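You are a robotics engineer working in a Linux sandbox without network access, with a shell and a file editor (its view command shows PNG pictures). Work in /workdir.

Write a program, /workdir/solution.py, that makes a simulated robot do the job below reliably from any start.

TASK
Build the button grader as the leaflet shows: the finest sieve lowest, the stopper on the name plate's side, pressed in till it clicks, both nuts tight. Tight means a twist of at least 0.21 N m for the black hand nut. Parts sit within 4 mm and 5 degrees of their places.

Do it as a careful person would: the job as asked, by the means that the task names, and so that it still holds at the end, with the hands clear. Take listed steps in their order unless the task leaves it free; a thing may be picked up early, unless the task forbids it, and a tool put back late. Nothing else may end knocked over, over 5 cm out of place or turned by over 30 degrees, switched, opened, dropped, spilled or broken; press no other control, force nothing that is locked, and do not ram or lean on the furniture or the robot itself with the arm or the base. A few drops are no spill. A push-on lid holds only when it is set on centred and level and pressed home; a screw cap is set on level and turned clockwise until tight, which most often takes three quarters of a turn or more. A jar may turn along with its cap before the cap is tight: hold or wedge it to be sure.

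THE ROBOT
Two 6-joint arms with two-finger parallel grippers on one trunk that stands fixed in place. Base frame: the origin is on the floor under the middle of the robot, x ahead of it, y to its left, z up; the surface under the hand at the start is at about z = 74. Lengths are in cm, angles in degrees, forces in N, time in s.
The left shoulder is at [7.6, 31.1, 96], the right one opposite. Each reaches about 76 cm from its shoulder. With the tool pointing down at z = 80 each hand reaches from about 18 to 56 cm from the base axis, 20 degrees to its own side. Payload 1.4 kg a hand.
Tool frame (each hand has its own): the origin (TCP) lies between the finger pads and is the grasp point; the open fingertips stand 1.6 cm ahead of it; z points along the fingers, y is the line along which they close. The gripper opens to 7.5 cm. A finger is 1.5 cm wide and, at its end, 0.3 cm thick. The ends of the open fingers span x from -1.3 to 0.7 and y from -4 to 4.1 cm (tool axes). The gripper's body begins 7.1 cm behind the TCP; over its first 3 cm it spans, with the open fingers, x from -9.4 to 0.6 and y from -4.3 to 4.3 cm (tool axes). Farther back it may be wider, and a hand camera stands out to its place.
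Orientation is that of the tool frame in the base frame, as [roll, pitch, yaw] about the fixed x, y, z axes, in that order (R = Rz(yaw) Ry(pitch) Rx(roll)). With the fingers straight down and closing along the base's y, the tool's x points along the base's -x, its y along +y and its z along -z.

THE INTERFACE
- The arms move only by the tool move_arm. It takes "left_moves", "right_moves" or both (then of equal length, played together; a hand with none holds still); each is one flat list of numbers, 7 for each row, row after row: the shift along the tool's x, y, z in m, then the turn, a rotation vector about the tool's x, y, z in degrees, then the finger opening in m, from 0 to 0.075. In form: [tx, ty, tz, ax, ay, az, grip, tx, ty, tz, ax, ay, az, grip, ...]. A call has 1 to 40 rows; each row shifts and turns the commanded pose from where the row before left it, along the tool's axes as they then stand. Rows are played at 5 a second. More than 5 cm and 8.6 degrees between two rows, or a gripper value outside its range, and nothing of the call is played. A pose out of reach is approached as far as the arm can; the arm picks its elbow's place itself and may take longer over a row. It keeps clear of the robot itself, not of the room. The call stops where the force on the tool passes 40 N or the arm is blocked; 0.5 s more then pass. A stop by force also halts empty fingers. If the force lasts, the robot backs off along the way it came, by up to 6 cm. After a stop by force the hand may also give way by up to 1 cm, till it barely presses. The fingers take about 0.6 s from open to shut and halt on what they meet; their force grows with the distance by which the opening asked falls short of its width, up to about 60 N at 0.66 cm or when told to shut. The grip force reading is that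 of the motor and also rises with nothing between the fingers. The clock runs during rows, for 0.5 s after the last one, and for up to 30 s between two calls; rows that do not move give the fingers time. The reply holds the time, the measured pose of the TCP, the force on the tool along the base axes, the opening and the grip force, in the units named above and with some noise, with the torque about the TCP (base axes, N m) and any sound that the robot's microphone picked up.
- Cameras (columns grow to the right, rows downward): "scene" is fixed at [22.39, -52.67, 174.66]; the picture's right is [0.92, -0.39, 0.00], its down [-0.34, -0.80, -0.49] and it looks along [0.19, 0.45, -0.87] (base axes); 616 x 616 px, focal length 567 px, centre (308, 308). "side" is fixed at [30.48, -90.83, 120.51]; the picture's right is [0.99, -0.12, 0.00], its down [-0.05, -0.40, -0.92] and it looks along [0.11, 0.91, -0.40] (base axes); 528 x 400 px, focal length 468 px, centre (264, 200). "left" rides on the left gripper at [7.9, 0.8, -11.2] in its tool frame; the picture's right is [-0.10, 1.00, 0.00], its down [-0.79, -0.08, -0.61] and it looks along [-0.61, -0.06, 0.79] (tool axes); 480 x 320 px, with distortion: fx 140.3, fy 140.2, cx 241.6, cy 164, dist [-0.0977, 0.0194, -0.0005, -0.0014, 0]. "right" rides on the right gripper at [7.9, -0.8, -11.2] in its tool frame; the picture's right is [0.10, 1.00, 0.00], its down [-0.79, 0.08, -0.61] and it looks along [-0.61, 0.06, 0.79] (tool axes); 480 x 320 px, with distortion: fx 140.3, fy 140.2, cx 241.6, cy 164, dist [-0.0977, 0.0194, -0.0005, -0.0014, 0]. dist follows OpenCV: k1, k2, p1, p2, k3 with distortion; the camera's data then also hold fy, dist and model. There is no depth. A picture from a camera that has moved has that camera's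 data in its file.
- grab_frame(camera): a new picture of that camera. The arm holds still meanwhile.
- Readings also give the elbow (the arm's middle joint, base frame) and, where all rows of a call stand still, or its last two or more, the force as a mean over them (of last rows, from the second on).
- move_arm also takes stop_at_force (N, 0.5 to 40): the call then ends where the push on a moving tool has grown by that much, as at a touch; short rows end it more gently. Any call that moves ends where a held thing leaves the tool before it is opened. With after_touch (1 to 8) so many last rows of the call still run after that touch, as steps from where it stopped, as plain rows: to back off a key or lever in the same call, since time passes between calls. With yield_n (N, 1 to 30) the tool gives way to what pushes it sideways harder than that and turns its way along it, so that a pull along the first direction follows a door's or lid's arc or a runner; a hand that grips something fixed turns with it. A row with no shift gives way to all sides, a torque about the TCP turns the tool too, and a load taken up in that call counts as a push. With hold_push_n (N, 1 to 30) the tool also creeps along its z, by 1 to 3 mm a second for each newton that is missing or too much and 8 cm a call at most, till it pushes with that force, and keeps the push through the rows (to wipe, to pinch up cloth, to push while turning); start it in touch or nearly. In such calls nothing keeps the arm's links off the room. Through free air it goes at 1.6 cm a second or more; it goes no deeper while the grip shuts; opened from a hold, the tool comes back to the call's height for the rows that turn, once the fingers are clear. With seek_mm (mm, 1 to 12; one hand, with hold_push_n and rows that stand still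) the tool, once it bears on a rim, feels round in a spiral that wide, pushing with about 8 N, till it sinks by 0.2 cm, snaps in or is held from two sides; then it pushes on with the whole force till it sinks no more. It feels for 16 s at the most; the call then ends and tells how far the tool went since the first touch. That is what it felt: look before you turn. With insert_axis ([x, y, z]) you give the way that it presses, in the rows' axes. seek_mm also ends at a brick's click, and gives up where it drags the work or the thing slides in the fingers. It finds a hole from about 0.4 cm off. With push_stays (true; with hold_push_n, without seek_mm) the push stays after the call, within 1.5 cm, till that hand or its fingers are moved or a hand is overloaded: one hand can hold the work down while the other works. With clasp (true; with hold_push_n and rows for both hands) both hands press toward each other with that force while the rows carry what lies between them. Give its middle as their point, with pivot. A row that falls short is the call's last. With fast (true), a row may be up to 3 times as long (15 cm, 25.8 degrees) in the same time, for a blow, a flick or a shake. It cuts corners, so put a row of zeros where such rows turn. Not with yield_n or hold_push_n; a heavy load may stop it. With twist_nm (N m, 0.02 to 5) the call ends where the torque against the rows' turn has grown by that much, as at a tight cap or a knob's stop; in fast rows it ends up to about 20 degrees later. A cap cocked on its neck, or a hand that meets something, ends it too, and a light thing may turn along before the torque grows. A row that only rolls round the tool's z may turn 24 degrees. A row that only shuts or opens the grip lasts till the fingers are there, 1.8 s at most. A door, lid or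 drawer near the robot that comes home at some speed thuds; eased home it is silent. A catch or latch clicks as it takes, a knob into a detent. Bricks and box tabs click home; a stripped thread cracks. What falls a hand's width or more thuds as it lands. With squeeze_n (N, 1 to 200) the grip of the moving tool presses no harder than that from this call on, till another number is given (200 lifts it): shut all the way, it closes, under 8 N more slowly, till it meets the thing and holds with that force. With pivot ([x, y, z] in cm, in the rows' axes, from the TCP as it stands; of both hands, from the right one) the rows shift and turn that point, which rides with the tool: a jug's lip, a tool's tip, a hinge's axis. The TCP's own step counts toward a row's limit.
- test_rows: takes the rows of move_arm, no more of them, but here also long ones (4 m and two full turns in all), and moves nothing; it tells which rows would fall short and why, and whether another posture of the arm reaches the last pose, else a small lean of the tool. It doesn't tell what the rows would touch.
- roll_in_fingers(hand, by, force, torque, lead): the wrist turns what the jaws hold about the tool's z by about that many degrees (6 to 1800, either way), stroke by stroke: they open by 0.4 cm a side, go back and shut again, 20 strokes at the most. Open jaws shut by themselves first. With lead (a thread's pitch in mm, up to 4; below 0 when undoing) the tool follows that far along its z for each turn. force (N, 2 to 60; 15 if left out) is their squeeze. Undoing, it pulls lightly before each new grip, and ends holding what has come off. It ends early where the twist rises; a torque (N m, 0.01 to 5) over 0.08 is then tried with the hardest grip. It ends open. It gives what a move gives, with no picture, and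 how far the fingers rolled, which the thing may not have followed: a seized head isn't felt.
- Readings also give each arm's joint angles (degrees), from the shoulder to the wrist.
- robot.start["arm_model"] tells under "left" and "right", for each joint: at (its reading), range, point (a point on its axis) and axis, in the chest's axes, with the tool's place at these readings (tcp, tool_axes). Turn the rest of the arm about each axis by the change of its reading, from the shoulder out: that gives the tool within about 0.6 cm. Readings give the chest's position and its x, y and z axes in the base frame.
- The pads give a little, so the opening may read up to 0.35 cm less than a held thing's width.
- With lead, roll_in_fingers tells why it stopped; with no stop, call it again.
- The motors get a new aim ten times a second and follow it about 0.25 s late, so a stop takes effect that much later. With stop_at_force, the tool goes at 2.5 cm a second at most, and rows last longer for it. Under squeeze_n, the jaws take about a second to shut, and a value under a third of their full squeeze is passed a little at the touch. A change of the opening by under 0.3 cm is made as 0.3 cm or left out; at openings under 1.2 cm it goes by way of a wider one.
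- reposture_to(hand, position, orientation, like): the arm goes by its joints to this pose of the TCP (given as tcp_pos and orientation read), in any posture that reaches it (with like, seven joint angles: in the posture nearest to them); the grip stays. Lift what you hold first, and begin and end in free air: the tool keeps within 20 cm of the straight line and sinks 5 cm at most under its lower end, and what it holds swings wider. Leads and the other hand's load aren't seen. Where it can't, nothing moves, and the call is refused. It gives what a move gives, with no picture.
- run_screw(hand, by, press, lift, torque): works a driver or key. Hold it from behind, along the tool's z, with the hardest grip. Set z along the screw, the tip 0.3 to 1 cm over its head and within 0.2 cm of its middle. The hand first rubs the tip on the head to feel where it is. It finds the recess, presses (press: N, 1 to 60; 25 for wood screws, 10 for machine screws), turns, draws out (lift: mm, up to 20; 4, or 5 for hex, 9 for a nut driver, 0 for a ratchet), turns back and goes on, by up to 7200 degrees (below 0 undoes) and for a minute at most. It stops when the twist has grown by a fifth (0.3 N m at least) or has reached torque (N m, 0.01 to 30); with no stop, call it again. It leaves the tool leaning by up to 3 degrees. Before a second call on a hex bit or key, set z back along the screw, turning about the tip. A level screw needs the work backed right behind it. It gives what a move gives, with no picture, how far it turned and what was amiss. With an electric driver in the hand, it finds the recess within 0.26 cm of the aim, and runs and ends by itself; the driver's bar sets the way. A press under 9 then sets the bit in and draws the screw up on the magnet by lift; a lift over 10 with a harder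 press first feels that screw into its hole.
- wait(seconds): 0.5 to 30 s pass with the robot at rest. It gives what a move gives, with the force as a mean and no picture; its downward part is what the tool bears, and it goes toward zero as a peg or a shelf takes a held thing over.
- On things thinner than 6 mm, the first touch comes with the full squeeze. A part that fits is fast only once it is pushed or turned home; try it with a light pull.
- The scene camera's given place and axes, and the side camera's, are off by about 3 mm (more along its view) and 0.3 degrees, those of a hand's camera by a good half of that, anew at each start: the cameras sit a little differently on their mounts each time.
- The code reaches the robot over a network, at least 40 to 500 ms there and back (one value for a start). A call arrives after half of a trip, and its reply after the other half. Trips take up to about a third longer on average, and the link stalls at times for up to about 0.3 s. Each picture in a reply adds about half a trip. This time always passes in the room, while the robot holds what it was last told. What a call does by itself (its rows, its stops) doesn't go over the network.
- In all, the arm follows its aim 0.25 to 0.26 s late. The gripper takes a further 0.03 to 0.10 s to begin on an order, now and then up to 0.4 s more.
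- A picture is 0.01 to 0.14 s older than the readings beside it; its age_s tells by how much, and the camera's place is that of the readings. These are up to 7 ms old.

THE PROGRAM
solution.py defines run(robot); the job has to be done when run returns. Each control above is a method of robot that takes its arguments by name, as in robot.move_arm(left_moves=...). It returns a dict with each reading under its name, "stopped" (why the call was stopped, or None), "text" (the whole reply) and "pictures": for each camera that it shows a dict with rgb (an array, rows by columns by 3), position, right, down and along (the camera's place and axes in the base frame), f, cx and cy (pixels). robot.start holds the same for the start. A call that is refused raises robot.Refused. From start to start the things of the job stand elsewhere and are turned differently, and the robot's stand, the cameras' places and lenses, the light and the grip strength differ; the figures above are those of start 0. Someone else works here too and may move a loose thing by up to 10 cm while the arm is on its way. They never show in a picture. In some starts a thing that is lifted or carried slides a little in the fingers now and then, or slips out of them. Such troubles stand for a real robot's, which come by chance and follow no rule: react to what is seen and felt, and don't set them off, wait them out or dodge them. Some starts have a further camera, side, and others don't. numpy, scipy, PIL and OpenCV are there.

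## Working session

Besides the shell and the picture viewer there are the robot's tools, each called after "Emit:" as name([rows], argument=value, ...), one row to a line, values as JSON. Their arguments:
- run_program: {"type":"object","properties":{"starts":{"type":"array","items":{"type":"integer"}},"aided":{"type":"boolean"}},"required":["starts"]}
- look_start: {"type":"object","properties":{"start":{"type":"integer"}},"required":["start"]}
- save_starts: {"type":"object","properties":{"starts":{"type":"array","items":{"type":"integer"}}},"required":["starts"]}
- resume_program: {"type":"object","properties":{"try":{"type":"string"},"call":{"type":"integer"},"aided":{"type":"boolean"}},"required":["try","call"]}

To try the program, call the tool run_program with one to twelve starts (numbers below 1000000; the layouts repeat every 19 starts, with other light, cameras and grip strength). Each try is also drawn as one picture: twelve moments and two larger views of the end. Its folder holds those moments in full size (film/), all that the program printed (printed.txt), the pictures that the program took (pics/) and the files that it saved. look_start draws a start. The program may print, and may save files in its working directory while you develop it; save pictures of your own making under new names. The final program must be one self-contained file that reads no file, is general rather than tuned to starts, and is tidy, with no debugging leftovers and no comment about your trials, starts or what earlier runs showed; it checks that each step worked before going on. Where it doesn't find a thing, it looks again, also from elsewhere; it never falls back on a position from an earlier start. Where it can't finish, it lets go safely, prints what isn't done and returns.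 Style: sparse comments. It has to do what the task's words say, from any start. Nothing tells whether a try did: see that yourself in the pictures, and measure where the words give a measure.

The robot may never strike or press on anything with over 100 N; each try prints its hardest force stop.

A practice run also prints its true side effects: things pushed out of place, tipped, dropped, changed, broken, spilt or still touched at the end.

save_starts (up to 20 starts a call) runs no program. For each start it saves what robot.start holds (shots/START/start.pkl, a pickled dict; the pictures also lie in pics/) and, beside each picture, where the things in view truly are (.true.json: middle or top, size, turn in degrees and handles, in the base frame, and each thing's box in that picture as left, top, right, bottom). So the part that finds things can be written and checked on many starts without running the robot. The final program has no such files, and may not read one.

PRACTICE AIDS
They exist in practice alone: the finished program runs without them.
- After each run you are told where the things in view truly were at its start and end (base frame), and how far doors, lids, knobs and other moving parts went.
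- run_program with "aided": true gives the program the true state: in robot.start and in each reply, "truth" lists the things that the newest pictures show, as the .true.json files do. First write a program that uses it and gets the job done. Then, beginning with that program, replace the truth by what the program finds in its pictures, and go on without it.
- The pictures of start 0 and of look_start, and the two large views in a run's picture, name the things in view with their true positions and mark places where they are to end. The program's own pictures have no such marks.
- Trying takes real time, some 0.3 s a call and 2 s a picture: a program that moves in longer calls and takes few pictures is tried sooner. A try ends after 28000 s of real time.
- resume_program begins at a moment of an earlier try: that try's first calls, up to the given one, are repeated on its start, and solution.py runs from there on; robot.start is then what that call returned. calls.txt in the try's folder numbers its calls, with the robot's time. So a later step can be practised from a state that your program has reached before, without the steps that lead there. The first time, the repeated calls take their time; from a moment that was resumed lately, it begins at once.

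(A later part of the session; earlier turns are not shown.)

```bash
cd /workdir && cat src/l_job.py
```

```text
# ---------------------------------------------------------------- the job

THREAD = 0.125
TIGHT = 0.43
IN_LID = inv(dict(SEATS)["lid"]) @ dict(SEATS)["stopper"]


class Builder(Hauler):
    def __init__(self, robot):
        super().__init__(robot)
        self.finished, self.begun, self.setbacks = False, None, 0

    def tie(self, stopper):
        """A stopper that has clicked goes with the lid."""
        lid = self.stack[-1]
        self.world.hang(stopper, lid, lid.W @ IN_LID, spread(stopper, 0.03, 0, 0))

    def press(self, arm, T):
        """Pushes down on the stopper ever harder, till it clicks."""
        q = arm.angles(T)
        for push in range(3, 37, 3):
            self.play(arm, [q] * 2, False, -push * UP)
            if self.world.latched:
                break
        self.play(arm, [q] * (push // 3 + 2), False)

    def press_held(self, arm, seat):
        stopper = arm.held
        self.play(arm, [arm.angles(self.goal("stopper", seat) @ inv(stopper.T))] * 3, False, -3 * UP)
        self.check_hold(arm, share=0.3)
        self.press(arm, self.goal("stopper", seat) @ inv(stopper.T))
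        if self.world.latched:
            arm.held = None
            self.tie(stopper)
            self.measure_stack(arm, 0.1)
            self.centre(arm, stopper, seat)

    def press_with_tips(self, stopper, seat):
        tips = raised(np.array([grasp.T for grasp in grasps("stopper")]), 1.15)
        T = self.goal("stopper", seat) @ tips
        costs = {arm: Planner(self.world, arm, self.others(stopper), False, PRESS).pose_costs(0.5, raised(T, 0.3), raised(T, 2.5))
                 for arm in self.arms.values()}
        arm = min(costs, key=lambda arm: costs[arm].min())
        k = costs[arm].argmin()
        if np.isinf(costs[arm][k]):
            raise Trouble("no hand reaches the stopper")
        arm.failed.append(coordinates(T[k]))
        self.rest(self.world.other(arm))
        self.travel(arm, raised(T[k], 2.5), 0.5)
        self.sight(arm, stopper, spread(stopper, 0.05, 0.5, 0))
        T = self.goal("stopper", seat) @ tips[k]
        self.reach(arm, raised(T, 0.6))
        self.press(arm, T)
        self.withdraw(arm)
        return arm

    def turn(self, arm, nut, grasp, start, end, step=7, sink=0.0, free=False, **options):
        angles = np.linspace(start, end, int(abs(end - start) / step) + 2)[1:]
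        return self.play(arm, [arm.angles(raised(nut.W, -sink) @ flat(0, 0, 0, a) @ grasp) for a in angles], free, **options)

    def start_nut(self, arm, seat):
        """Turns the nut that the hand holds on its rod as far as the wrist goes."""
        nut, G = arm.held, self.goal("nut", seat)
        held = inv(nut.T)
        T = G @ flat(0, 0, gap_under(nut, G), yaw_of(inv(G) @ nut.W))
        for sweep in range(0, 120, 10):
            if slack(arm.angles(T @ flat(0, 0, 0, -sweep - 10) @ held)) < 3:
                break
        self.turn(arm, Body(T), held, 0, -sweep, 5, 0.25)

    def wind(self, arm, nut, grasp, at, end):
        """Turns on in small steps while the nut resists; returns the angle reached and whether the nut is tight."""
        twists = [0.3, 0.3]
        while at > end - 4 and max(twists[-3:]) > 0.2:
            self.turn(arm, nut, grasp, at, at - 3, 1.5)
            at -= 3
            twists.append(arm.torque[2])
            if np.mean(twists[-2:]) > TIGHT and len(twists) > 3:
                return at, True
        return at, False

    def run_down(self, nut, seat):
        """Screws a nut down stroke by stroke and tightens it."""
        G = self.goal("nut", seat)
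        self.world.hang(nut, self.base, G @ flat(0, 0, gap_under(nut, G)), spread(nut, 0.03, 0.3, 0, 0.06))
        strokes = self.options("nut", nut.W, self.others(nut), 0.3, True)
        if not strokes:
            raise Trouble("no hand can turn the nut")
        (arm, _), (_, grasp, sweep) = min(strokes.items(), key=lambda item: item[1][0])
        self.rest(self.world.other(arm))
        self.travel(arm, raised(nut.W @ grasp.T, 2), 4.4)
        for stroke in range(int(3600 / sweep)):
            if stroke % 4 == 0:
                self.belief.loosen(self.base, spread(self.base, 0.03, 0, 0.15, 0))
                if not seen(self.sight(arm, nut, spread(nut, 0, 0, 0, 0.04))):
                    self.lose(nut, "is not on its rod")
            self.reach(arm, nut.W @ grasp.T, 0.22)
            arm.grip = 0
            stopped = self.turn(arm, nut, grasp.T, 0, -sweep, sink=0.1, twist_nm=0.25)
            at, tight = float(np.clip(wrap(yaw_of(inv(nut.W) @ arm.hand.W @ inv(grasp.T))), -sweep, 0)), False
            if stopped or arm.torque[2] > 0.25:
                at, tight = self.wind(arm, nut, grasp.T, at, -sweep)
                self.turn(arm, nut, grasp.T, at, at + 2)
            nut.T = raised(nut.T, THREAD * at / 360)
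            if tight:
                self.grip(arm, 4.4)
                self.withdraw(arm, 2)
                return arm
            arm.grip = 4.4
            self.turn(arm, nut, grasp.T, at, 0, free=True)
        raise Trouble("the nut did not come tight")

    def put_in(self, kind, seat):
        plan = self.plan_fetch(kind, seat)
        if kind in TRAYS and on_table(plan[1].W) and (plan[0] > 12 or self.setbacks > 2):
            self.draw_near()
            plan = self.plan_fetch(kind, seat)
        arm = self.fetch(kind, seat, plan)
        thing = arm.held
        (self.nest if kind in NESTING else self.enter)(arm, seat)
        self.begun = thing
        if kind == "nut":
            self.start_nut(arm, seat)
        elif kind == "stopper":
            self.press_held(arm, seat)
        elif kind in ("bar", "buffer"):
            self.play(arm, arm.route([coordinates(raised(self.goal(kind, seat), -0.1) @ inv(thing.T))], 0.3), False, -2 * UP)
            self.play(arm, [arm.linkage.q], False)
            self.check_hold(arm, share=0.5)
        self.let_go(arm, self.base)
        self.withdraw(arm)
        return arm

    def install(self, kind, seat):
        """Puts the next part in, or goes on with one that is already there, and checks it."""
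        arm = self.arms["left"] if self.begun else self.put_in(kind, seat)
        thing = self.begun
        if kind == "nut":
            arm = self.run_down(thing, seat)
        elif kind == "stopper" and not self.world.latched:
            arm = self.press_with_tips(thing, seat)
        sits = self.sits(arm, thing, seat)
        if not (self.world.latched if kind == "stopper" else sits):
            if kind != "nut":
                self.begun = None
                self.world.hang(thing, None, thing.W, spread(thing, 0.1, 1, 1))
            raise Trouble(f"the {kind} does not sit in its place")
        self.begun = None
        self.built.append(thing)

    def true_up(self):
        """Looks whether the stack has crept, and works it back into line by the stopper."""
        stopper, seat = self.world.all("stopper")[0], dict(SEATS)["stopper"]
        if not self.world.latched:
            self.press_with_tips(stopper, seat)
        self.tie(stopper)
        for lift in (0, 3, 6):
            places = self.seat_options("stopper", raised(stopper.W, lift), self.others(stopper))
            _, arm, _, grasp = best_move(places, places)
            if arm:
                break
        else:
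            raise Trouble("no hand comes near the stopper")
        self.rest(self.world.other(arm))
        self.travel(arm, raised(stopper.W @ grasp.T, 1.8 + lift), grasp.opening)
        for allowed in (0.24, 0.28, 0.32, 0.37):
            self.measure_stack(arm, 0.15)
            if not self.world.latched:
                raise Trouble("the stopper has come loose")
            if norm(self.worst_offset(stopper, seat)) < allowed:
                return
            if lift:
                continue
            self.reach(arm, stopper.W @ grasp.T, 0.12)
            self.grip(arm, 0, 15)
            if abs(arm.width - grasp.width) > 0.4:
                raise Trouble("the stopper was not gripped")
            self.measure_stack(arm, 0.1)
            self.centre(arm, stopper, seat, 0.2)
            self.let_go(arm, None)
            self.withdraw(arm, 1.8)
        raise Trouble("the stack stands out of line")

    def find(self, kind):
        """Looks for all missing things, and for one of this kind from ever more places."""
        world = self.world

        def found():
            return any(thing not in self.built for thing in world.all(kind))

        if len(world.things) < sum(KIT.values()):
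            world.look("scene", *HANDS)
            world.search(KIT, 8, 1.4)
        lookouts = [(arm, mirrored(arm, place)) for place in SURVEY for arm in self.arms.values()]
        lookouts.sort(key=lambda entry: norm(entry[1][:2] + (8, 0) - world.lost.get(kind, flat(40, 0, 0))[:2, 3]))
        for k, (arm, place) in enumerate(lookouts):
            if found():
                return
            with contextlib.suppress(NoWay):
                self.rest(world.other(arm))
                self.travel(arm, tool_poses(place))
                world.look(arm.name, *["scene"] * (k % 3 == 2))
                world.search([kind], 12, max(1.3 - 0.1 * k, 1))
        if not found():
            raise Trouble(f"cannot find the {kind}")

    def put_back(self, arm):
        thing = arm.held
        self.withdraw(arm, 4 if arm.place[2] > TABLE + 8 else 1)
        spots = self.spots(thing, self.others(thing), 60)
        T = np.reshape(spots, (-1, 4, 4)) @ inv(thing.T)
        costs = Planner(self.world, arm).pose_costs(arm.width + 1.7, T, over(T, 3))
        if np.isfinite(costs).any():
            with contextlib.suppress(NoWay):
                return self.set_down(arm, spots[costs.argmin()])
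        self.set_down(arm, self.came_from)

    def recover(self):
        """Empties the hands and draws them back; what slipped out of them is looked for anew."""
        for arm in self.arms.values():
            if arm.held and arm.width < 0.4:
                self.forget(arm.held)
                arm.held = None
            if arm.held in self.built + [self.begun] and arm.held:
                self.let_go(arm, self.base)
            elif arm.held:
                self.put_back(arm)
            elif arm.grip == 0:
                self.grip(arm, min(arm.width + 2, 7.5))
        for arm in self.arms.values():
            if norm(arm.place - mirrored(arm, REST)) > 6:
                self.withdraw(arm, 3 if self.setbacks < 3 else 1)
                self.world.look(arm.name)
                self.rest(arm)

    def step(self):
        for arm in self.arms.values():
            if arm.adrift:
                self.rest(arm)
        if len(self.built) == len(SEATS):
            self.true_up()
            self.finished = True
            return
        kind, seat = SEATS[len(self.built)]
        if not self.world.all("base"):
            self.find("base")
        self.base = self.world.all("base")[0]
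        self.find(kind)
        if self.begun not in self.world.things:
            self.begun = None
        for thing in self.loose:
            if thing.kind == kind and not self.begun and self.seated(thing, raised(seat, 0.3 * (kind == "nut"))):
                self.begun = thing
                self.world.hang(thing, self.base, thing.W, spread(thing, 0.2, 1, 1.5))
        if kind == "lid" and not self.begun:
            self.draw_near()
        self.install(kind, seat)

    def build(self):
        self.survey()
        while not self.finished:
            try:
                if self.setbacks:
                    self.recover()
                self.step()
                self.setbacks = 0
            except Trouble as trouble:
                print("Setback:", trouble)
                self.setbacks += 1
                if self.setbacks > 5:
                    raise
        for arm in self.arms.values():
            self.rest(arm)

    def give_up(self, why):
        print("Stopped:", why)
        left = [kind for kind, _ in SEATS[len(self.built):]]
        print("Not done:", "fitting " + ", ".join(left) if left else "the last check of the stack")
        for _ in range(3):
            with contextlib.suppress(Trouble, self.robot.Refused):
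                return self.recover()


def run(robot):
    builder = Builder(robot)
    try:
        builder.build()
        print("The button grader is built.")
    except Exception as why:
        builder.give_up(why)
```

Emit:
run_program(starts=[110,111,112,113,114,115,116,117,118,119,120,121])

```text
start 110: the program ran to its end; ended at 1471 s after 722 calls; force stops 0; side effects: none; picture: runs/053_start110/film.png
truly, at the start (base frame, cm): grader base middle [53.1, 8.4, 86.4], turned -94.0 degrees; white catch pan middle [58.4, 49.7, 75.5], turned 86.0 degrees; red sieve middle [49.7, -13.7, 75.5], turned -64.0 degrees; yellow sieve middle [39.5, 31.3, 75.5], turned 9.0 degrees; green sieve middle [64.6, -34.5, 75.5], turned 77.0 degrees; blue sieve middle [41.7, 48.7, 75.5], turned 72.0 degrees; black sieve middle [33.5, -11.7, 75.5], turned -82.0 degrees; wooden lid middle [57.5, 32.4, 75.5], turned -106.0 degrees; cross bar middle [35.5, 13.7, 74.6], turned -131.0 degrees; rubber buffer middle [63.7, -5.1, 74.5], turned 171.0 degrees; rubber buffer middle [34.9, -24.7, 74.5], turned -20.0 degrees; orange stopper middle [35.9, -37.7, 75.1], turned -153.0 degrees; black hand nut middle [42.0, -42.3, 74.8], turned 101.0 degrees; black hand nut middle [51.0, -41.0, 74.8], turned 18.0 degrees
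truly, at the end (base frame, cm): grader base middle [42.3, 4.7, 86.4], turned -110.0 degrees; white catch pan middle [42.4, 4.7, 78.8], turned -20.0 degrees; red sieve middle [42.4, 4.8, 81.3], turned -20.0 degrees; yellow sieve middle [42.4, 4.9, 83.8], turned -110.0 degrees; green sieve middle [42.3, 4.9, 86.3], turned 160.0 degrees; blue sieve middle [42.2, 5.0, 88.8], turned -20.0 degrees; black sieve middle [42.2, 4.9, 91.3], turned -110.0 degrees; wooden lid middle [42.2, 4.9, 93.8], turned -110.0 degrees; cross bar middle [42.3, 4.8, 96.1], turned -110.0 degrees; rubber buffer middle [45.4, 13.4, 97.2], turned -148.0 degrees; rubber buffer middle [39.1, -3.9, 97.2], turned 37.0 degrees; orange stopper middle [39.4, 5.9, 93.9], turned -82.0 degrees; black hand nut middle [45.5, 13.4, 98.5], turned -167.0 degrees; black hand nut middle [39.1, -3.9, 98.5], turned 86.0 degrees
Setback: the red is not where it was
The button grader is built.

start 111: the program ran to its end; ended at 1430 s after 638 calls; force stops 0; side effects: none; picture: runs/053_start111/film.png
truly, at the start (base frame, cm): grader base middle [48.7, 4.8, 86.4], turned -88.0 degrees; white catch pan middle [59.8, 45.6, 75.5], turned 23.0 degrees; red sieve middle [53.1, -16.7, 75.5], turned -169.0 degrees; yellow sieve middle [34.2, 28.2, 75.5], turned -137.0 degrees; green sieve middle [52.8, -37.8, 75.5], turned -32.0 degrees; blue sieve middle [32.4, 49.5, 75.5], turned -20.0 degrees; black sieve middle [37.4, -16.1, 75.5], turned -96.0 degrees; wooden lid middle [53.3, 26.1, 75.5], turned -101.0 degrees; cross bar middle [32.0, 5.1, 74.6], turned 94.0 degrees; rubber buffer middle [40.7, -48.6, 74.5], turned -178.0 degrees; rubber buffer middle [25.4, -13.3, 74.5], turned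 52.0 degrees; orange stopper middle [34.8, -38.2, 75.1], turned 153.0 degrees; black hand nut middle [37.5, -26.0, 74.8], turned -111.0 degrees; black hand nut middle [30.1, -30.4, 74.8], turned 27.0 degrees
truly, at the end (base frame, cm): grader base middle [44.8, 1.2, 86.4], turned -108.0 degrees; white catch pan middle [44.9, 1.2, 78.8], turned -108.0 degrees; red sieve middle [44.9, 1.2, 81.3], turned -108.0 degrees; yellow sieve middle [44.8, 1.2, 83.8], turned 162.0 degrees; green sieve middle [44.9, 1.3, 86.3], turned 72.0 degrees; blue sieve middle [44.8, 1.3, 88.8], turned 162.0 degrees; black sieve middle [44.8, 1.3, 91.3], turned -108.0 degrees; wooden lid middle [44.8, 1.3, 93.8], turned -108.0 degrees; cross bar middle [44.7, 1.1, 96.1], turned 72.0 degrees; rubber buffer middle [41.9, -7.6, 97.2], turned -71.0 degrees; rubber buffer middle [47.6, 9.9, 97.2], turned 74.0 degrees; orange stopper middle [41.9, 2.3, 93.9], turned 152.0 degrees; black hand nut middle [42.0, -7.6, 98.5], turned -66.0 degrees; black hand nut middle [47.7, 9.9, 98.5], turned 102.0 degrees
The button grader is built.

start 112: the program ran to its end; ended at 1459 s after 693 calls; force stops 0; side effects: none; picture: runs/053_start112/film.png
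truly, at the start (base frame, cm): grader base middle [47.5, 14.9, 86.4], turned 87.0 degrees; white catch pan middle [52.1, 56.1, 75.5], turned -69.0 degrees; red sieve middle [48.8, -7.2, 75.5], turned 7.0 degrees; yellow sieve middle [25.9, 34.9, 75.5], turned 62.0 degrees; green sieve middle [53.0, -23.1, 75.5], turned -127.0 degrees; blue sieve middle [34.0, 56.0, 75.5], turned 35.0 degrees; black sieve middle [33.9, -9.0, 75.5], turned -91.0 degrees; wooden lid middle [42.5, 36.2, 75.5], turned -103.0 degrees; cross bar middle [30.5, 13.4, 74.6], turned -104.0 degrees; rubber buffer middle [39.4, -22.3, 74.5], turned 76.0 degrees; rubber buffer middle [40.2, -34.0, 74.5], turned 32.0 degrees; orange stopper middle [39.7, -28.0, 75.1], turned 136.0 degrees; black hand nut middle [19.7, 9.7, 74.8], turned 1.0 degrees; black hand nut middle [21.6, -21.1, 74.8], turned 147.0 degrees
truly, at the end (base frame, cm): grader base middle [42.0, 3.9, 86.4], turned 77.0 degrees; white catch pan middle [42.1, 3.9, 78.8], turned 167.0 degrees; red sieve middle [42.2, 3.9, 81.3], turned -13.0 degrees; yellow sieve middle [42.1, 4.0, 83.8], turned -103.0 degrees; green sieve middle [42.1, 4.0, 86.3], turned -103.0 degrees; blue sieve middle [42.0, 4.0, 88.8], turned -103.0 degrees; black sieve middle [42.0, 4.0, 91.3], turned -103.0 degrees; wooden lid middle [42.0, 3.9, 93.8], turned 77.0 degrees; cross bar middle [42.1, 4.0, 96.1], turned -102.0 degrees; rubber buffer middle [44.0, 12.9, 97.2], turned 65.0 degrees; rubber buffer middle [39.9, -5.1, 97.2], turned 115.0 degrees; orange stopper middle [44.9, 3.2, 93.9], turned -157.0 degrees; black hand nut middle [40.0, -5.1, 98.5], turned 49.0 degrees; black hand nut middle [44.1, 12.9, 98.5], turned -159.0 degrees
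The button grader is built.

start 113: the program ran to its end; ended at 1468 s after 634 calls; force stops 0; side effects: none; picture: runs/053_start113/film.png
truly, at the start (base frame, cm): grader base middle [49.3, 3.9, 86.4], turned -97.0 degrees; white catch pan middle [56.8, 50.1, 75.5], turned -112.0 degrees; red sieve middle [58.3, -17.7, 75.5], turned -85.0 degrees; yellow sieve middle [37.4, 26.1, 75.5], turned 23.0 degrees; green sieve middle [63.2, -33.1, 75.5], turned -111.0 degrees; blue sieve middle [35.7, 43.4, 75.5], turned -157.0 degrees; black sieve middle [43.4, -17.7, 75.5], turned -93.0 degrees; wooden lid middle [60.6, 31.6, 75.5], turned 175.0 degrees; cross bar middle [34.3, 4.9, 74.6], turned -71.0 degrees; rubber buffer middle [30.1, -30.2, 74.5], turned 154.0 degrees; rubber buffer middle [61.4, -44.0, 74.5], turned 168.0 degrees; orange stopper middle [30.4, -22.7, 75.1], turned 78.0 degrees; black hand nut middle [42.8, -30.7, 74.8], turned 123.0 degrees; black hand nut middle [32.7, -14.5, 74.8], turned -165.0 degrees
truly, at the end (base frame, cm): grader base middle [41.9, -2.4, 86.4], turned -82.0 degrees; white catch pan middle [41.9, -2.4, 78.8], turned -172.0 degrees; red sieve middle [41.9, -2.3, 81.3], turned 8.0 degrees; yellow sieve middle [41.9, -2.2, 83.8], turned -82.0 degrees; green sieve middle [42.0, -2.2, 86.3], turned 8.0 degrees; blue sieve middle [41.9, -2.3, 88.8], turned 99.0 degrees; black sieve middle [41.9, -2.3, 91.3], turned 9.0 degrees; wooden lid middle [41.9, -2.3, 93.8], turned -82.0 degrees; cross bar middle [41.8, -2.3, 96.1], turned -82.0 degrees; rubber buffer middle [40.6, 6.7, 97.2], turned -177.0 degrees; rubber buffer middle [43.2, -11.5, 97.2], turned -102.0 degrees; orange stopper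 middle [39.0, -2.8, 93.9], turned 36.0 degrees; black hand nut middle [43.2, -11.5, 98.5], turned 162.0 degrees; black hand nut middle [40.5, 6.7, 98.5], turned -146.0 degrees
Setback: the green is not where it was
The button grader is built.

start 114: the program ran to its end; ended at 1521 s after 717 calls; force stops 0; side effects: none; picture: runs/053_start114/film.png
truly, at the start (base frame, cm): grader base middle [49.3, 14.6, 86.4], turned -84.0 degrees; white catch pan middle [64.0, 55.2, 75.5], turned 103.0 degrees; red sieve middle [60.8, -7.1, 75.5], turned 95.0 degrees; yellow sieve middle [45.7, 37.6, 75.5], turned -83.0 degrees; green sieve middle [72.7, -22.5, 75.5], turned 113.0 degrees; blue sieve middle [47.2, 53.6, 75.5], turned -122.0 degrees; black sieve middle [44.1, -6.2, 75.5], turned -91.0 degrees; wooden lid middle [60.6, 34.4, 75.5], turned -94.0 degrees; cross bar middle [29.7, 25.6, 74.6], turned 91.0 degrees; rubber buffer middle [38.4, -40.3, 74.5], turned -65.0 degrees; rubber buffer middle [30.8, -2.6, 74.5], turned 49.0 degrees; orange stopper middle [33.0, -22.9, 75.1], turned -157.0 degrees; black hand nut middle [33.2, -12.1, 74.8], turned -123.0 degrees; black hand nut middle [48.9, -21.3, 74.8], turned -140.0 degrees
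truly, at the end (base frame, cm): grader base middle [42.5, 0.1, 86.4], turned -87.0 degrees; white catch pan middle [42.4, 0.1, 78.8], turned 3.0 degrees; red sieve middle [42.4, 0.2, 81.3], turned -177.0 degrees; yellow sieve middle [42.4, 0.3, 83.8], turned -177.0 degrees; green sieve middle [42.4, 0.2, 86.3], turned -176.0 degrees; blue sieve middle [42.5, 0.1, 88.8], turned 93.0 degrees; black sieve middle [42.5, 0.1, 91.3], turned -87.0 degrees; wooden lid middle [42.4, 0.1, 93.8], turned -87.0 degrees; cross bar middle [42.4, 0.0, 96.1], turned 93.0 degrees; rubber buffer middle [42.9, -9.1, 97.2], turned 40.0 degrees; rubber buffer middle [41.9, 9.2, 97.2], turned 32.0 degrees; orange stopper middle [39.4, -0.1, 93.9], turned -173.0 degrees; black hand nut middle [42.0, 9.2, 98.5], turned -152.0 degrees; black hand nut middle [43.0, -9.1, 98.5], turned -94.0 degrees
The button grader is built.

start 115: the program ran to its end; ended at 1496 s after 705 calls; force stops 0; side effects: none; picture: runs/053_start115/film.png
truly, at the start (base frame, cm): grader base middle [45.1, 9.4, 86.4], turned 177.0 degrees; white catch pan middle [54.7, 48.4, 75.5], turned -120.0 degrees; red sieve middle [50.5, -8.3, 75.5], turned 109.0 degrees; yellow sieve middle [31.0, 32.3, 75.5], turned 70.0 degrees; green sieve middle [36.2, -28.8, 75.5], turned 170.0 degrees; blue sieve middle [35.6, 56.3, 75.5], turned 83.0 degrees; black sieve middle [27.1, -13.8, 75.5], turned 165.0 degrees; wooden lid middle [49.1, 26.3, 75.5], turned -66.0 degrees; cross bar middle [23.2, 7.0, 74.6], turned 112.0 degrees; rubber buffer middle [32.0, -39.1, 74.5], turned 179.0 degrees; rubber buffer middle [49.9, -23.9, 74.5], turned 158.0 degrees; orange stopper middle [37.6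, -7.7, 75.1], turned 22.0 degrees; black hand nut middle [20.9, -26.5, 74.8], turned 179.0 degrees; black hand nut middle [22.1, -32.1, 74.8], turned 153.0 degrees; leaflet middle [74.2, 8.4, 87.3], turned -96.0 degrees
truly, at the end (base frame, cm): grader base middle [34.5, 2.8, 86.4], turned -154.0 degrees; white catch pan middle [34.5, 2.9, 78.8], turned -154.0 degrees; red sieve middle [34.6, 3.0, 81.3], turned -154.0 degrees; yellow sieve middle [34.6, 3.0, 83.8], turned 117.0 degrees; green sieve middle [34.6, 2.9, 86.3], turned -153.0 degrees; blue sieve middle [34.5, 2.8, 88.8], turned 27.0 degrees; black sieve middle [34.5, 2.8, 91.3], turned -64.0 degrees; wooden lid middle [34.4, 2.9, 93.8], turned -154.0 degrees; cross bar middle [34.5, 3.0, 96.1], turned 26.0 degrees; rubber buffer middle [42.7, 7.0, 97.2], turned -85.0 degrees; rubber buffer middle [26.2, -1.2, 97.2], turned 160.0 degrees; orange stopper middle [33.1, 5.5, 93.9], turned 18.0 degrees; black hand nut middle [42.7, 6.9, 98.5], turned -72.0 degrees; black hand nut middle [26.2, -1.2, 98.5], turned -129.0 degrees
The button grader is built.

start 116: the program ran to its end; ended at 1377 s after 653 calls; force stops 0; side effects: none; picture: runs/053_start116/film.png
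truly, at the start (base frame, cm): grader base middle [43.4, 12.6, 86.4], turned -172.0 degrees; white catch pan middle [47.8, 63.7, 75.5], turned -179.0 degrees; red sieve middle [47.4, -4.4, 75.5], turned -98.0 degrees; yellow sieve middle [34.2, 33.6, 75.5], turned 0.0 degrees; green sieve middle [41.1, -29.1, 75.5], turned -178.0 degrees; blue sieve middle [30.8, 53.0, 75.5], turned 104.0 degrees; black sieve middle [28.5, -5.4, 75.5], turned -74.0 degrees; wooden lid middle [49.7, 38.9, 75.5], turned 78.0 degrees; cross bar middle [26.7, 15.5, 74.6], turned -86.0 degrees; rubber buffer middle [61.7, -10.5, 74.5], turned -121.0 degrees; rubber buffer middle [39.6, -18.0, 74.5], turned -171.0 degrees; orange stopper middle [18.1, -2.2, 75.1], turned 82.0 degrees; black hand nut middle [21.1, 15.4, 74.8], turned -172.0 degrees; black hand nut middle [24.0, -17.8, 74.8], turned 116.0 degrees
truly, at the end (base frame, cm): grader base middle [39.1, 8.0, 86.4], turned -156.0 degrees; white catch pan middle [39.1, 8.1, 78.8], turned -156.0 degrees; red sieve middle [39.1, 8.2, 81.3], turned -66.0 degrees; yellow sieve middle [39.1, 8.2, 83.8], turned 24.0 degrees; green sieve middle [39.1, 8.2, 86.3], turned -156.0 degrees; blue sieve middle [39.0, 8.2, 88.8], turned 114.0 degrees; black sieve middle [38.9, 8.1, 91.3], turned 24.0 degrees; wooden lid middle [39.0, 8.2, 93.8], turned -156.0 degrees; cross bar middle [39.1, 8.1, 96.1], turned -156.0 degrees; rubber buffer middle [47.5, 11.8, 97.2], turned -13.0 degrees; rubber buffer middle [30.6, 4.3, 97.2], turned -166.0 degrees; orange stopper middle [37.7, 11.0, 93.9], turned 105.0 degrees; black hand nut middle [47.5, 11.8, 98.5], turned 175.0 degrees; black hand nut middle [30.6, 4.3, 98.5], turned 175.0 degrees
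The button grader is built.

start 117: the program ran to its end; ended at 1531 s after 653 calls; force stops 0; side effects: none; picture: runs/053_start117/film.png
truly, at the start (base frame, cm): grader base middle [45.7, 6.4, 86.4], turned -90.0 degrees; white catch pan middle [59.8, 42.5, 75.5], turned -62.0 degrees; red sieve middle [59.4, -15.9, 75.5], turned 171.0 degrees; yellow sieve middle [34.6, 30.9, 75.5], turned -76.0 degrees; green sieve middle [56.6, -39.0, 75.5], turned -39.0 degrees; blue sieve middle [34.0, 47.2, 75.5], turned 167.0 degrees; black sieve middle [37.3, -16.2, 75.5], turned -11.0 degrees; wooden lid middle [59.8, 26.1, 75.5], turned -84.0 degrees; cross bar middle [30.2, 10.8, 74.6], turned -63.0 degrees; rubber buffer middle [40.6, -27.4, 74.5], turned -148.0 degrees; rubber buffer middle [32.6, -33.6, 74.5], turned 17.0 degrees; orange stopper middle [39.9, -47.0, 75.1], turned -104.0 degrees; black hand nut middle [27.3, -29.6, 74.8], turned -136.0 degrees; black hand nut middle [35.1, -28.1, 74.8], turned 30.0 degrees
truly, at the end (base frame, cm): grader base middle [41.5, 5.7, 86.4], turned -111.0 degrees; white catch pan middle [41.5, 5.6, 78.8], turned 159.0 degrees; red sieve middle [41.5, 5.7, 81.3], turned 159.0 degrees; yellow sieve middle [41.4, 5.7, 83.8], turned 159.0 degrees; green sieve middle [41.4, 5.7, 86.3], turned 69.0 degrees; blue sieve middle [41.4, 5.6, 88.8], turned 69.0 degrees; black sieve middle [41.4, 5.6, 91.3], turned -21.0 degrees; wooden lid middle [41.4, 5.6, 93.8], turned -111.0 degrees; cross bar middle [41.4, 5.6, 96.1], turned -111.0 degrees; rubber buffer middle [44.7, 14.3, 97.2], turned -82.0 degrees; rubber buffer middle [38.1, -2.9, 97.2], turned 78.0 degrees; orange stopper middle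 [38.6, 6.7, 93.9], turned -15.0 degrees; black hand nut middle [44.8, 14.3, 98.5], turned -64.0 degrees; black hand nut middle [38.2, -2.9, 98.5], turned 91.0 degrees
The button grader is built.

start 118: the program ran to its end; ended at 1681 s after 810 calls; force stops 0; side effects: none; picture: runs/053_start118/film.png
truly, at the start (base frame, cm): grader base middle [58.4, -0.9, 86.4], turned -100.0 degrees; white catch pan middle [68.5, 40.5, 75.5], turned -123.0 degrees; red sieve middle [66.3, -22.6, 75.5], turned 92.0 degrees; yellow sieve middle [44.1, 23.2, 75.5], turned -88.0 degrees; green sieve middle [64.8, -45.3, 75.5], turned 11.0 degrees; blue sieve middle [43.2, 38.4, 75.5], turned -107.0 degrees; black sieve middle [47.0, -21.0, 75.5], turned -90.0 degrees; wooden lid middle [63.7, 21.3, 75.5], turned -155.0 degrees; cross bar middle [40.3, 1.8, 74.6], turned -67.0 degrees; rubber buffer middle [39.7, -29.9, 74.5], turned 104.0 degrees; rubber buffer middle [45.3, -12.0, 74.5], turned 99.0 degrees; orange stopper middle [42.2, -41.5, 75.1], turned -173.0 degrees; black hand nut middle [45.5, -32.0, 74.8], turned -115.0 degrees; black hand nut middle [35.0, -13.4, 74.8], turned -110.0 degrees
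truly, at the end (base frame, cm): grader base middle [44.1, -0.7, 86.4], turned -85.0 degrees; white catch pan middle [44.2, -0.7, 78.8], turned -175.0 degrees; red sieve middle [44.2, -0.7, 81.3], turned -175.0 degrees; yellow sieve middle [44.2, -0.7, 83.8], turned -84.0 degrees; green sieve middle [44.1, -0.7, 86.3], turned 96.0 degrees; blue sieve middle [44.0, -0.7, 88.8], turned -85.0 degrees; black sieve middle [44.0, -0.8, 91.3], turned -85.0 degrees; wooden lid middle [44.1, -0.8, 93.8], turned -85.0 degrees; cross bar middle [44.0, -0.7, 96.1], turned -85.0 degrees; rubber buffer middle [43.1, 8.4, 97.2], turned -177.0 degrees; rubber buffer middle [44.9, -9.9, 97.2], turned 147.0 degrees; orange stopper middle [41.1, -1.1, 93.9], turned -148.0 degrees; black hand nut middle [44.9, -9.9, 98.5], turned -69.0 degrees; black hand nut middle [43.2, 8.4, 98.5], turned -125.0 degrees
Setback: a move was stopped: stopped in row 8 (right hand): the held thing left the tool; the commanded pose is now the measured one
Setback: a move was stopped: stopped in row 6 (right hand): the held thing left the tool; the commanded pose is now the measured one
The button grader is built.

start 119: the program ran to its end; ended at 1451 s after 715 calls; force stops 0; side effects: none; picture: runs/053_start119/film.png
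truly, at the start (base frame, cm): grader base middle [53.3, 16.7, 86.4], turned -91.0 degrees; white catch pan middle [76.0, 49.1, 75.5], turned -130.0 degrees; red sieve middle [62.6, -5.5, 75.5], turned -106.0 degrees; yellow sieve middle [39.1, 39.1, 75.5], turned -96.0 degrees; green sieve middle [47.2, -30.4, 75.5], turned -161.0 degrees; blue sieve middle [38.5, 56.5, 75.5], turned 172.0 degrees; black sieve middle [36.1, -12.6, 75.5], turned -1.0 degrees; wooden lid middle [60.1, 39.3, 75.5], turned -85.0 degrees; cross bar middle [35.5, 18.2, 74.6], turned -81.0 degrees; rubber buffer middle [30.8, -23.2, 74.5], turned -87.0 degrees; rubber buffer middle [38.4, -0.6, 74.5], turned -131.0 degrees; orange stopper middle [50.7, -1.0, 75.1], turned -151.0 degrees; black hand nut middle [72.9, -25.2, 74.8], turned 9.0 degrees; black hand nut middle [51.5, -15.6, 74.8], turned -37.0 degrees
truly, at the end (base frame, cm): grader base middle [42.1, 9.7, 86.4], turned -119.0 degrees; white catch pan middle [42.1, 9.8, 78.8], turned 151.0 degrees; red sieve middle [42.1, 9.7, 81.3], turned -29.0 degrees; yellow sieve middle [42.1, 9.6, 83.8], turned 151.0 degrees; green sieve middle [42.2, 9.6, 86.3], turned -119.0 degrees; blue sieve middle [42.2, 9.6, 88.8], turned 61.0 degrees; black sieve middle [42.2, 9.7, 91.3], turned -29.0 degrees; wooden lid middle [42.2, 9.7, 93.8], turned -119.0 degrees; cross bar middle [42.0, 9.7, 96.1], turned -119.0 degrees; rubber buffer middle [46.6, 17.7, 97.2], turned 26.0 degrees; rubber buffer middle [37.6, 1.6, 97.2], turned -105.0 degrees; orange stopper middle [39.6, 11.1, 93.9], turned 150.0 degrees; black hand nut middle [46.5, 17.7, 98.5], turned 86.0 degrees; black hand nut middle [37.6, 1.6, 98.5], turned 5.0 degrees
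Setback: the bar is not where it was
The button grader is built.

start 120: the program ran to its end; ended at 1748 s after 805 calls; force stops 0; side effects: none; picture: runs/053_start120/film.png
truly, at the start (base frame, cm): grader base middle [60.4, 9.6, 86.4], turned 39.0 degrees; white catch pan middle [57.1, 53.2, 75.5], turned 156.0 degrees; red sieve middle [64.6, -16.1, 75.5], turned -109.0 degrees; yellow sieve middle [42.1, 33.9, 75.5], turned -82.0 degrees; green sieve middle [53.9, -37.1, 75.5], turned 13.0 degrees; blue sieve middle [40.3, 51.3, 75.5], turned -67.0 degrees; black sieve middle [46.8, -10.7, 75.5], turned -88.0 degrees; wooden lid middle [68.7, 36.5, 75.5], turned -161.0 degrees; cross bar middle [44.3, 11.4, 74.6], turned -90.0 degrees; rubber buffer middle [48.3, -22.4, 74.5], turned 13.0 degrees; rubber buffer middle [41.7, -41.8, 74.5], turned 48.0 degrees; orange stopper middle [36.8, 7.8, 75.1], turned -19.0 degrees; black hand nut middle [38.7, -30.5, 74.8], turned -170.0 degrees; black hand nut middle [37.8, -21.7, 74.8], turned 4.0 degrees
truly, at the end (base frame, cm): grader base middle [44.1, -0.5, 86.4], turned 95.0 degrees; white catch pan middle [44.1, -0.5, 78.8], turned -175.0 degrees; red sieve middle [44.2, -0.5, 81.3], turned -85.0 degrees; yellow sieve middle [44.2, -0.6, 83.8], turned -175.0 degrees; green sieve middle [44.2, -0.5, 86.3], turned 95.0 degrees; blue sieve middle [44.2, -0.4, 88.8], turned -175.0 degrees; black sieve middle [44.2, -0.3, 91.3], turned -85.0 degrees; wooden lid middle [44.2, -0.4, 93.8], turned 95.0 degrees; cross bar middle [44.1, -0.6, 96.1], turned -85.0 degrees; rubber buffer middle [44.9, -9.6, 97.2], turned 75.0 degrees; rubber buffer middle [43.3, 8.7, 97.2], turned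 155.0 degrees; orange stopper middle [47.2, -0.2, 93.9], turned -64.0 degrees; black hand nut middle [44.9, -9.6, 98.5], turned -126.0 degrees; black hand nut middle [43.3, 8.7, 98.5], turned 60.0 degrees
Setback: the red is not where it was
The button grader is built.

start 121: the program ran to its end; ended at 1507 s after 682 calls; force stops 0; side effects: none; picture: runs/053_start121/film.png
truly, at the start (base frame, cm): grader base middle [53.4, 6.1, 86.4], turned -95.0 degrees; white catch pan middle [74.3, 44.9, 75.5], turned -162.0 degrees; red sieve middle [45.9, -27.4, 75.5], turned -113.0 degrees; yellow sieve middle [42.8, 28.0, 75.5], turned -88.0 degrees; green sieve middle [71.6, -32.3, 75.5], turned 110.0 degrees; blue sieve middle [45.1, 47.7, 75.5], turned -3.0 degrees; black sieve middle [35.7, -8.0, 75.5], turned -30.0 degrees; wooden lid middle [58.7, 31.8, 75.5], turned -92.0 degrees; cross bar middle [31.7, 22.8, 74.6], turned -97.0 degrees; rubber buffer middle [43.4, -45.6, 74.5], turned 180.0 degrees; rubber buffer middle [64.2, -18.0, 74.5], turned 89.0 degrees; orange stopper middle [38.5, 13.2, 75.1], turned -122.0 degrees; black hand nut middle [33.4, 5.9, 74.8], turned 8.0 degrees; black hand nut middle [57.3, -32.1, 74.8], turned 16.0 degrees
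truly, at the end (base frame, cm): grader base middle [41.6, -0.9, 86.4], turned -104.0 degrees; white catch pan middle [41.7, -0.9, 78.8], turned 166.0 degrees; red sieve middle [41.6, -0.9, 81.3], turned -14.0 degrees; yellow sieve middle [41.6, -0.9, 83.8], turned 166.0 degrees; green sieve middle [41.6, -0.9, 86.3], turned 166.0 degrees; blue sieve middle [41.6, -1.0, 88.8], turned -104.0 degrees; black sieve middle [41.6, -1.0, 91.3], turned -105.0 degrees; wooden lid middle [41.6, -1.1, 93.8], turned -105.0 degrees; cross bar middle [41.5, -0.9, 96.1], turned -104.0 degrees; rubber buffer middle [39.3, -9.8, 97.2], turned -94.0 degrees; rubber buffer middle [43.8, 7.9, 97.2], turned 132.0 degrees; orange stopper middle [38.7, -0.3, 93.9], turned 175.0 degrees; black hand nut middle [43.8, 8.0, 98.5], turned 31.0 degrees; black hand nut middle [39.3, -9.8, 98.5], turned 60.0 degrees
The button grader is built.
```

```bash
cd /workdir && ls runs/053_start118 && ls runs/053_start118/film | head -20 && cat runs/053_start118/printed.txt && cat my/t11.py | head -60
```

```text
calls.txt
film
film.png
pics
printed.txt
solution.py
00_0s.png
01_188s.png
02_400s.png
03_572s.png
04_640s.png
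05_697s.png
06_857s.png
07_962s.png
08_1064s.png
09_1322s.png
10_1547s.png
11_1681s.png
Setback: a move was stopped: stopped in row 8 (right hand): the held thing left the tool; the commanded pose is now the measured one
Setback: a move was stopped: stopped in row 6 (right hand): the held thing left the tool; the commanded pose is now the measured one
The button grader is built.
import re,glob,sys,numpy as np
np.set_printoptions(precision=2,suppress=True,linewidth=200)
num=lambda s:np.array([float(x) for x in s.split()])
allD=[]
for f in sorted(sum([glob.glob('/workdir/runs/%s_*/log.txt'%r) for r in sys.argv[1:]],[])):
    L=[l for l in open(f) if 'stack true' in l]
    if not L: continue
    a,b=L[-1].split('stack true')[1].split('est')
    t=[num(x) for x in re.findall(r'\[(.*?)\]',a)];e=[num(x) for x in re.findall(r'\[(.*?)\]',b)]
    if len(t)<8 or len(e)<7: continue
    yaw=np.radians(t[0][2]);R=np.array([[np.cos(yaw),-np.sin(yaw)],[np.sin(yaw),np.cos(yaw)]])
    k=[0,1,2,3,4,6];T=np.array(t[1:])[k];E=np.array(e)[k];D=(E-T)@R.T;allD.append(D)
    print(f.split('/')[-2],'max true %.2f est %.2f'%(np.linalg.norm(T,axis=1).max(),np.linalg.norm(E,axis=1).max()),'dx',D[:,0],'dy',D[:,1])
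allD=np.array(allD);print(allD.mean(0).T,allD.std(0).T)
```

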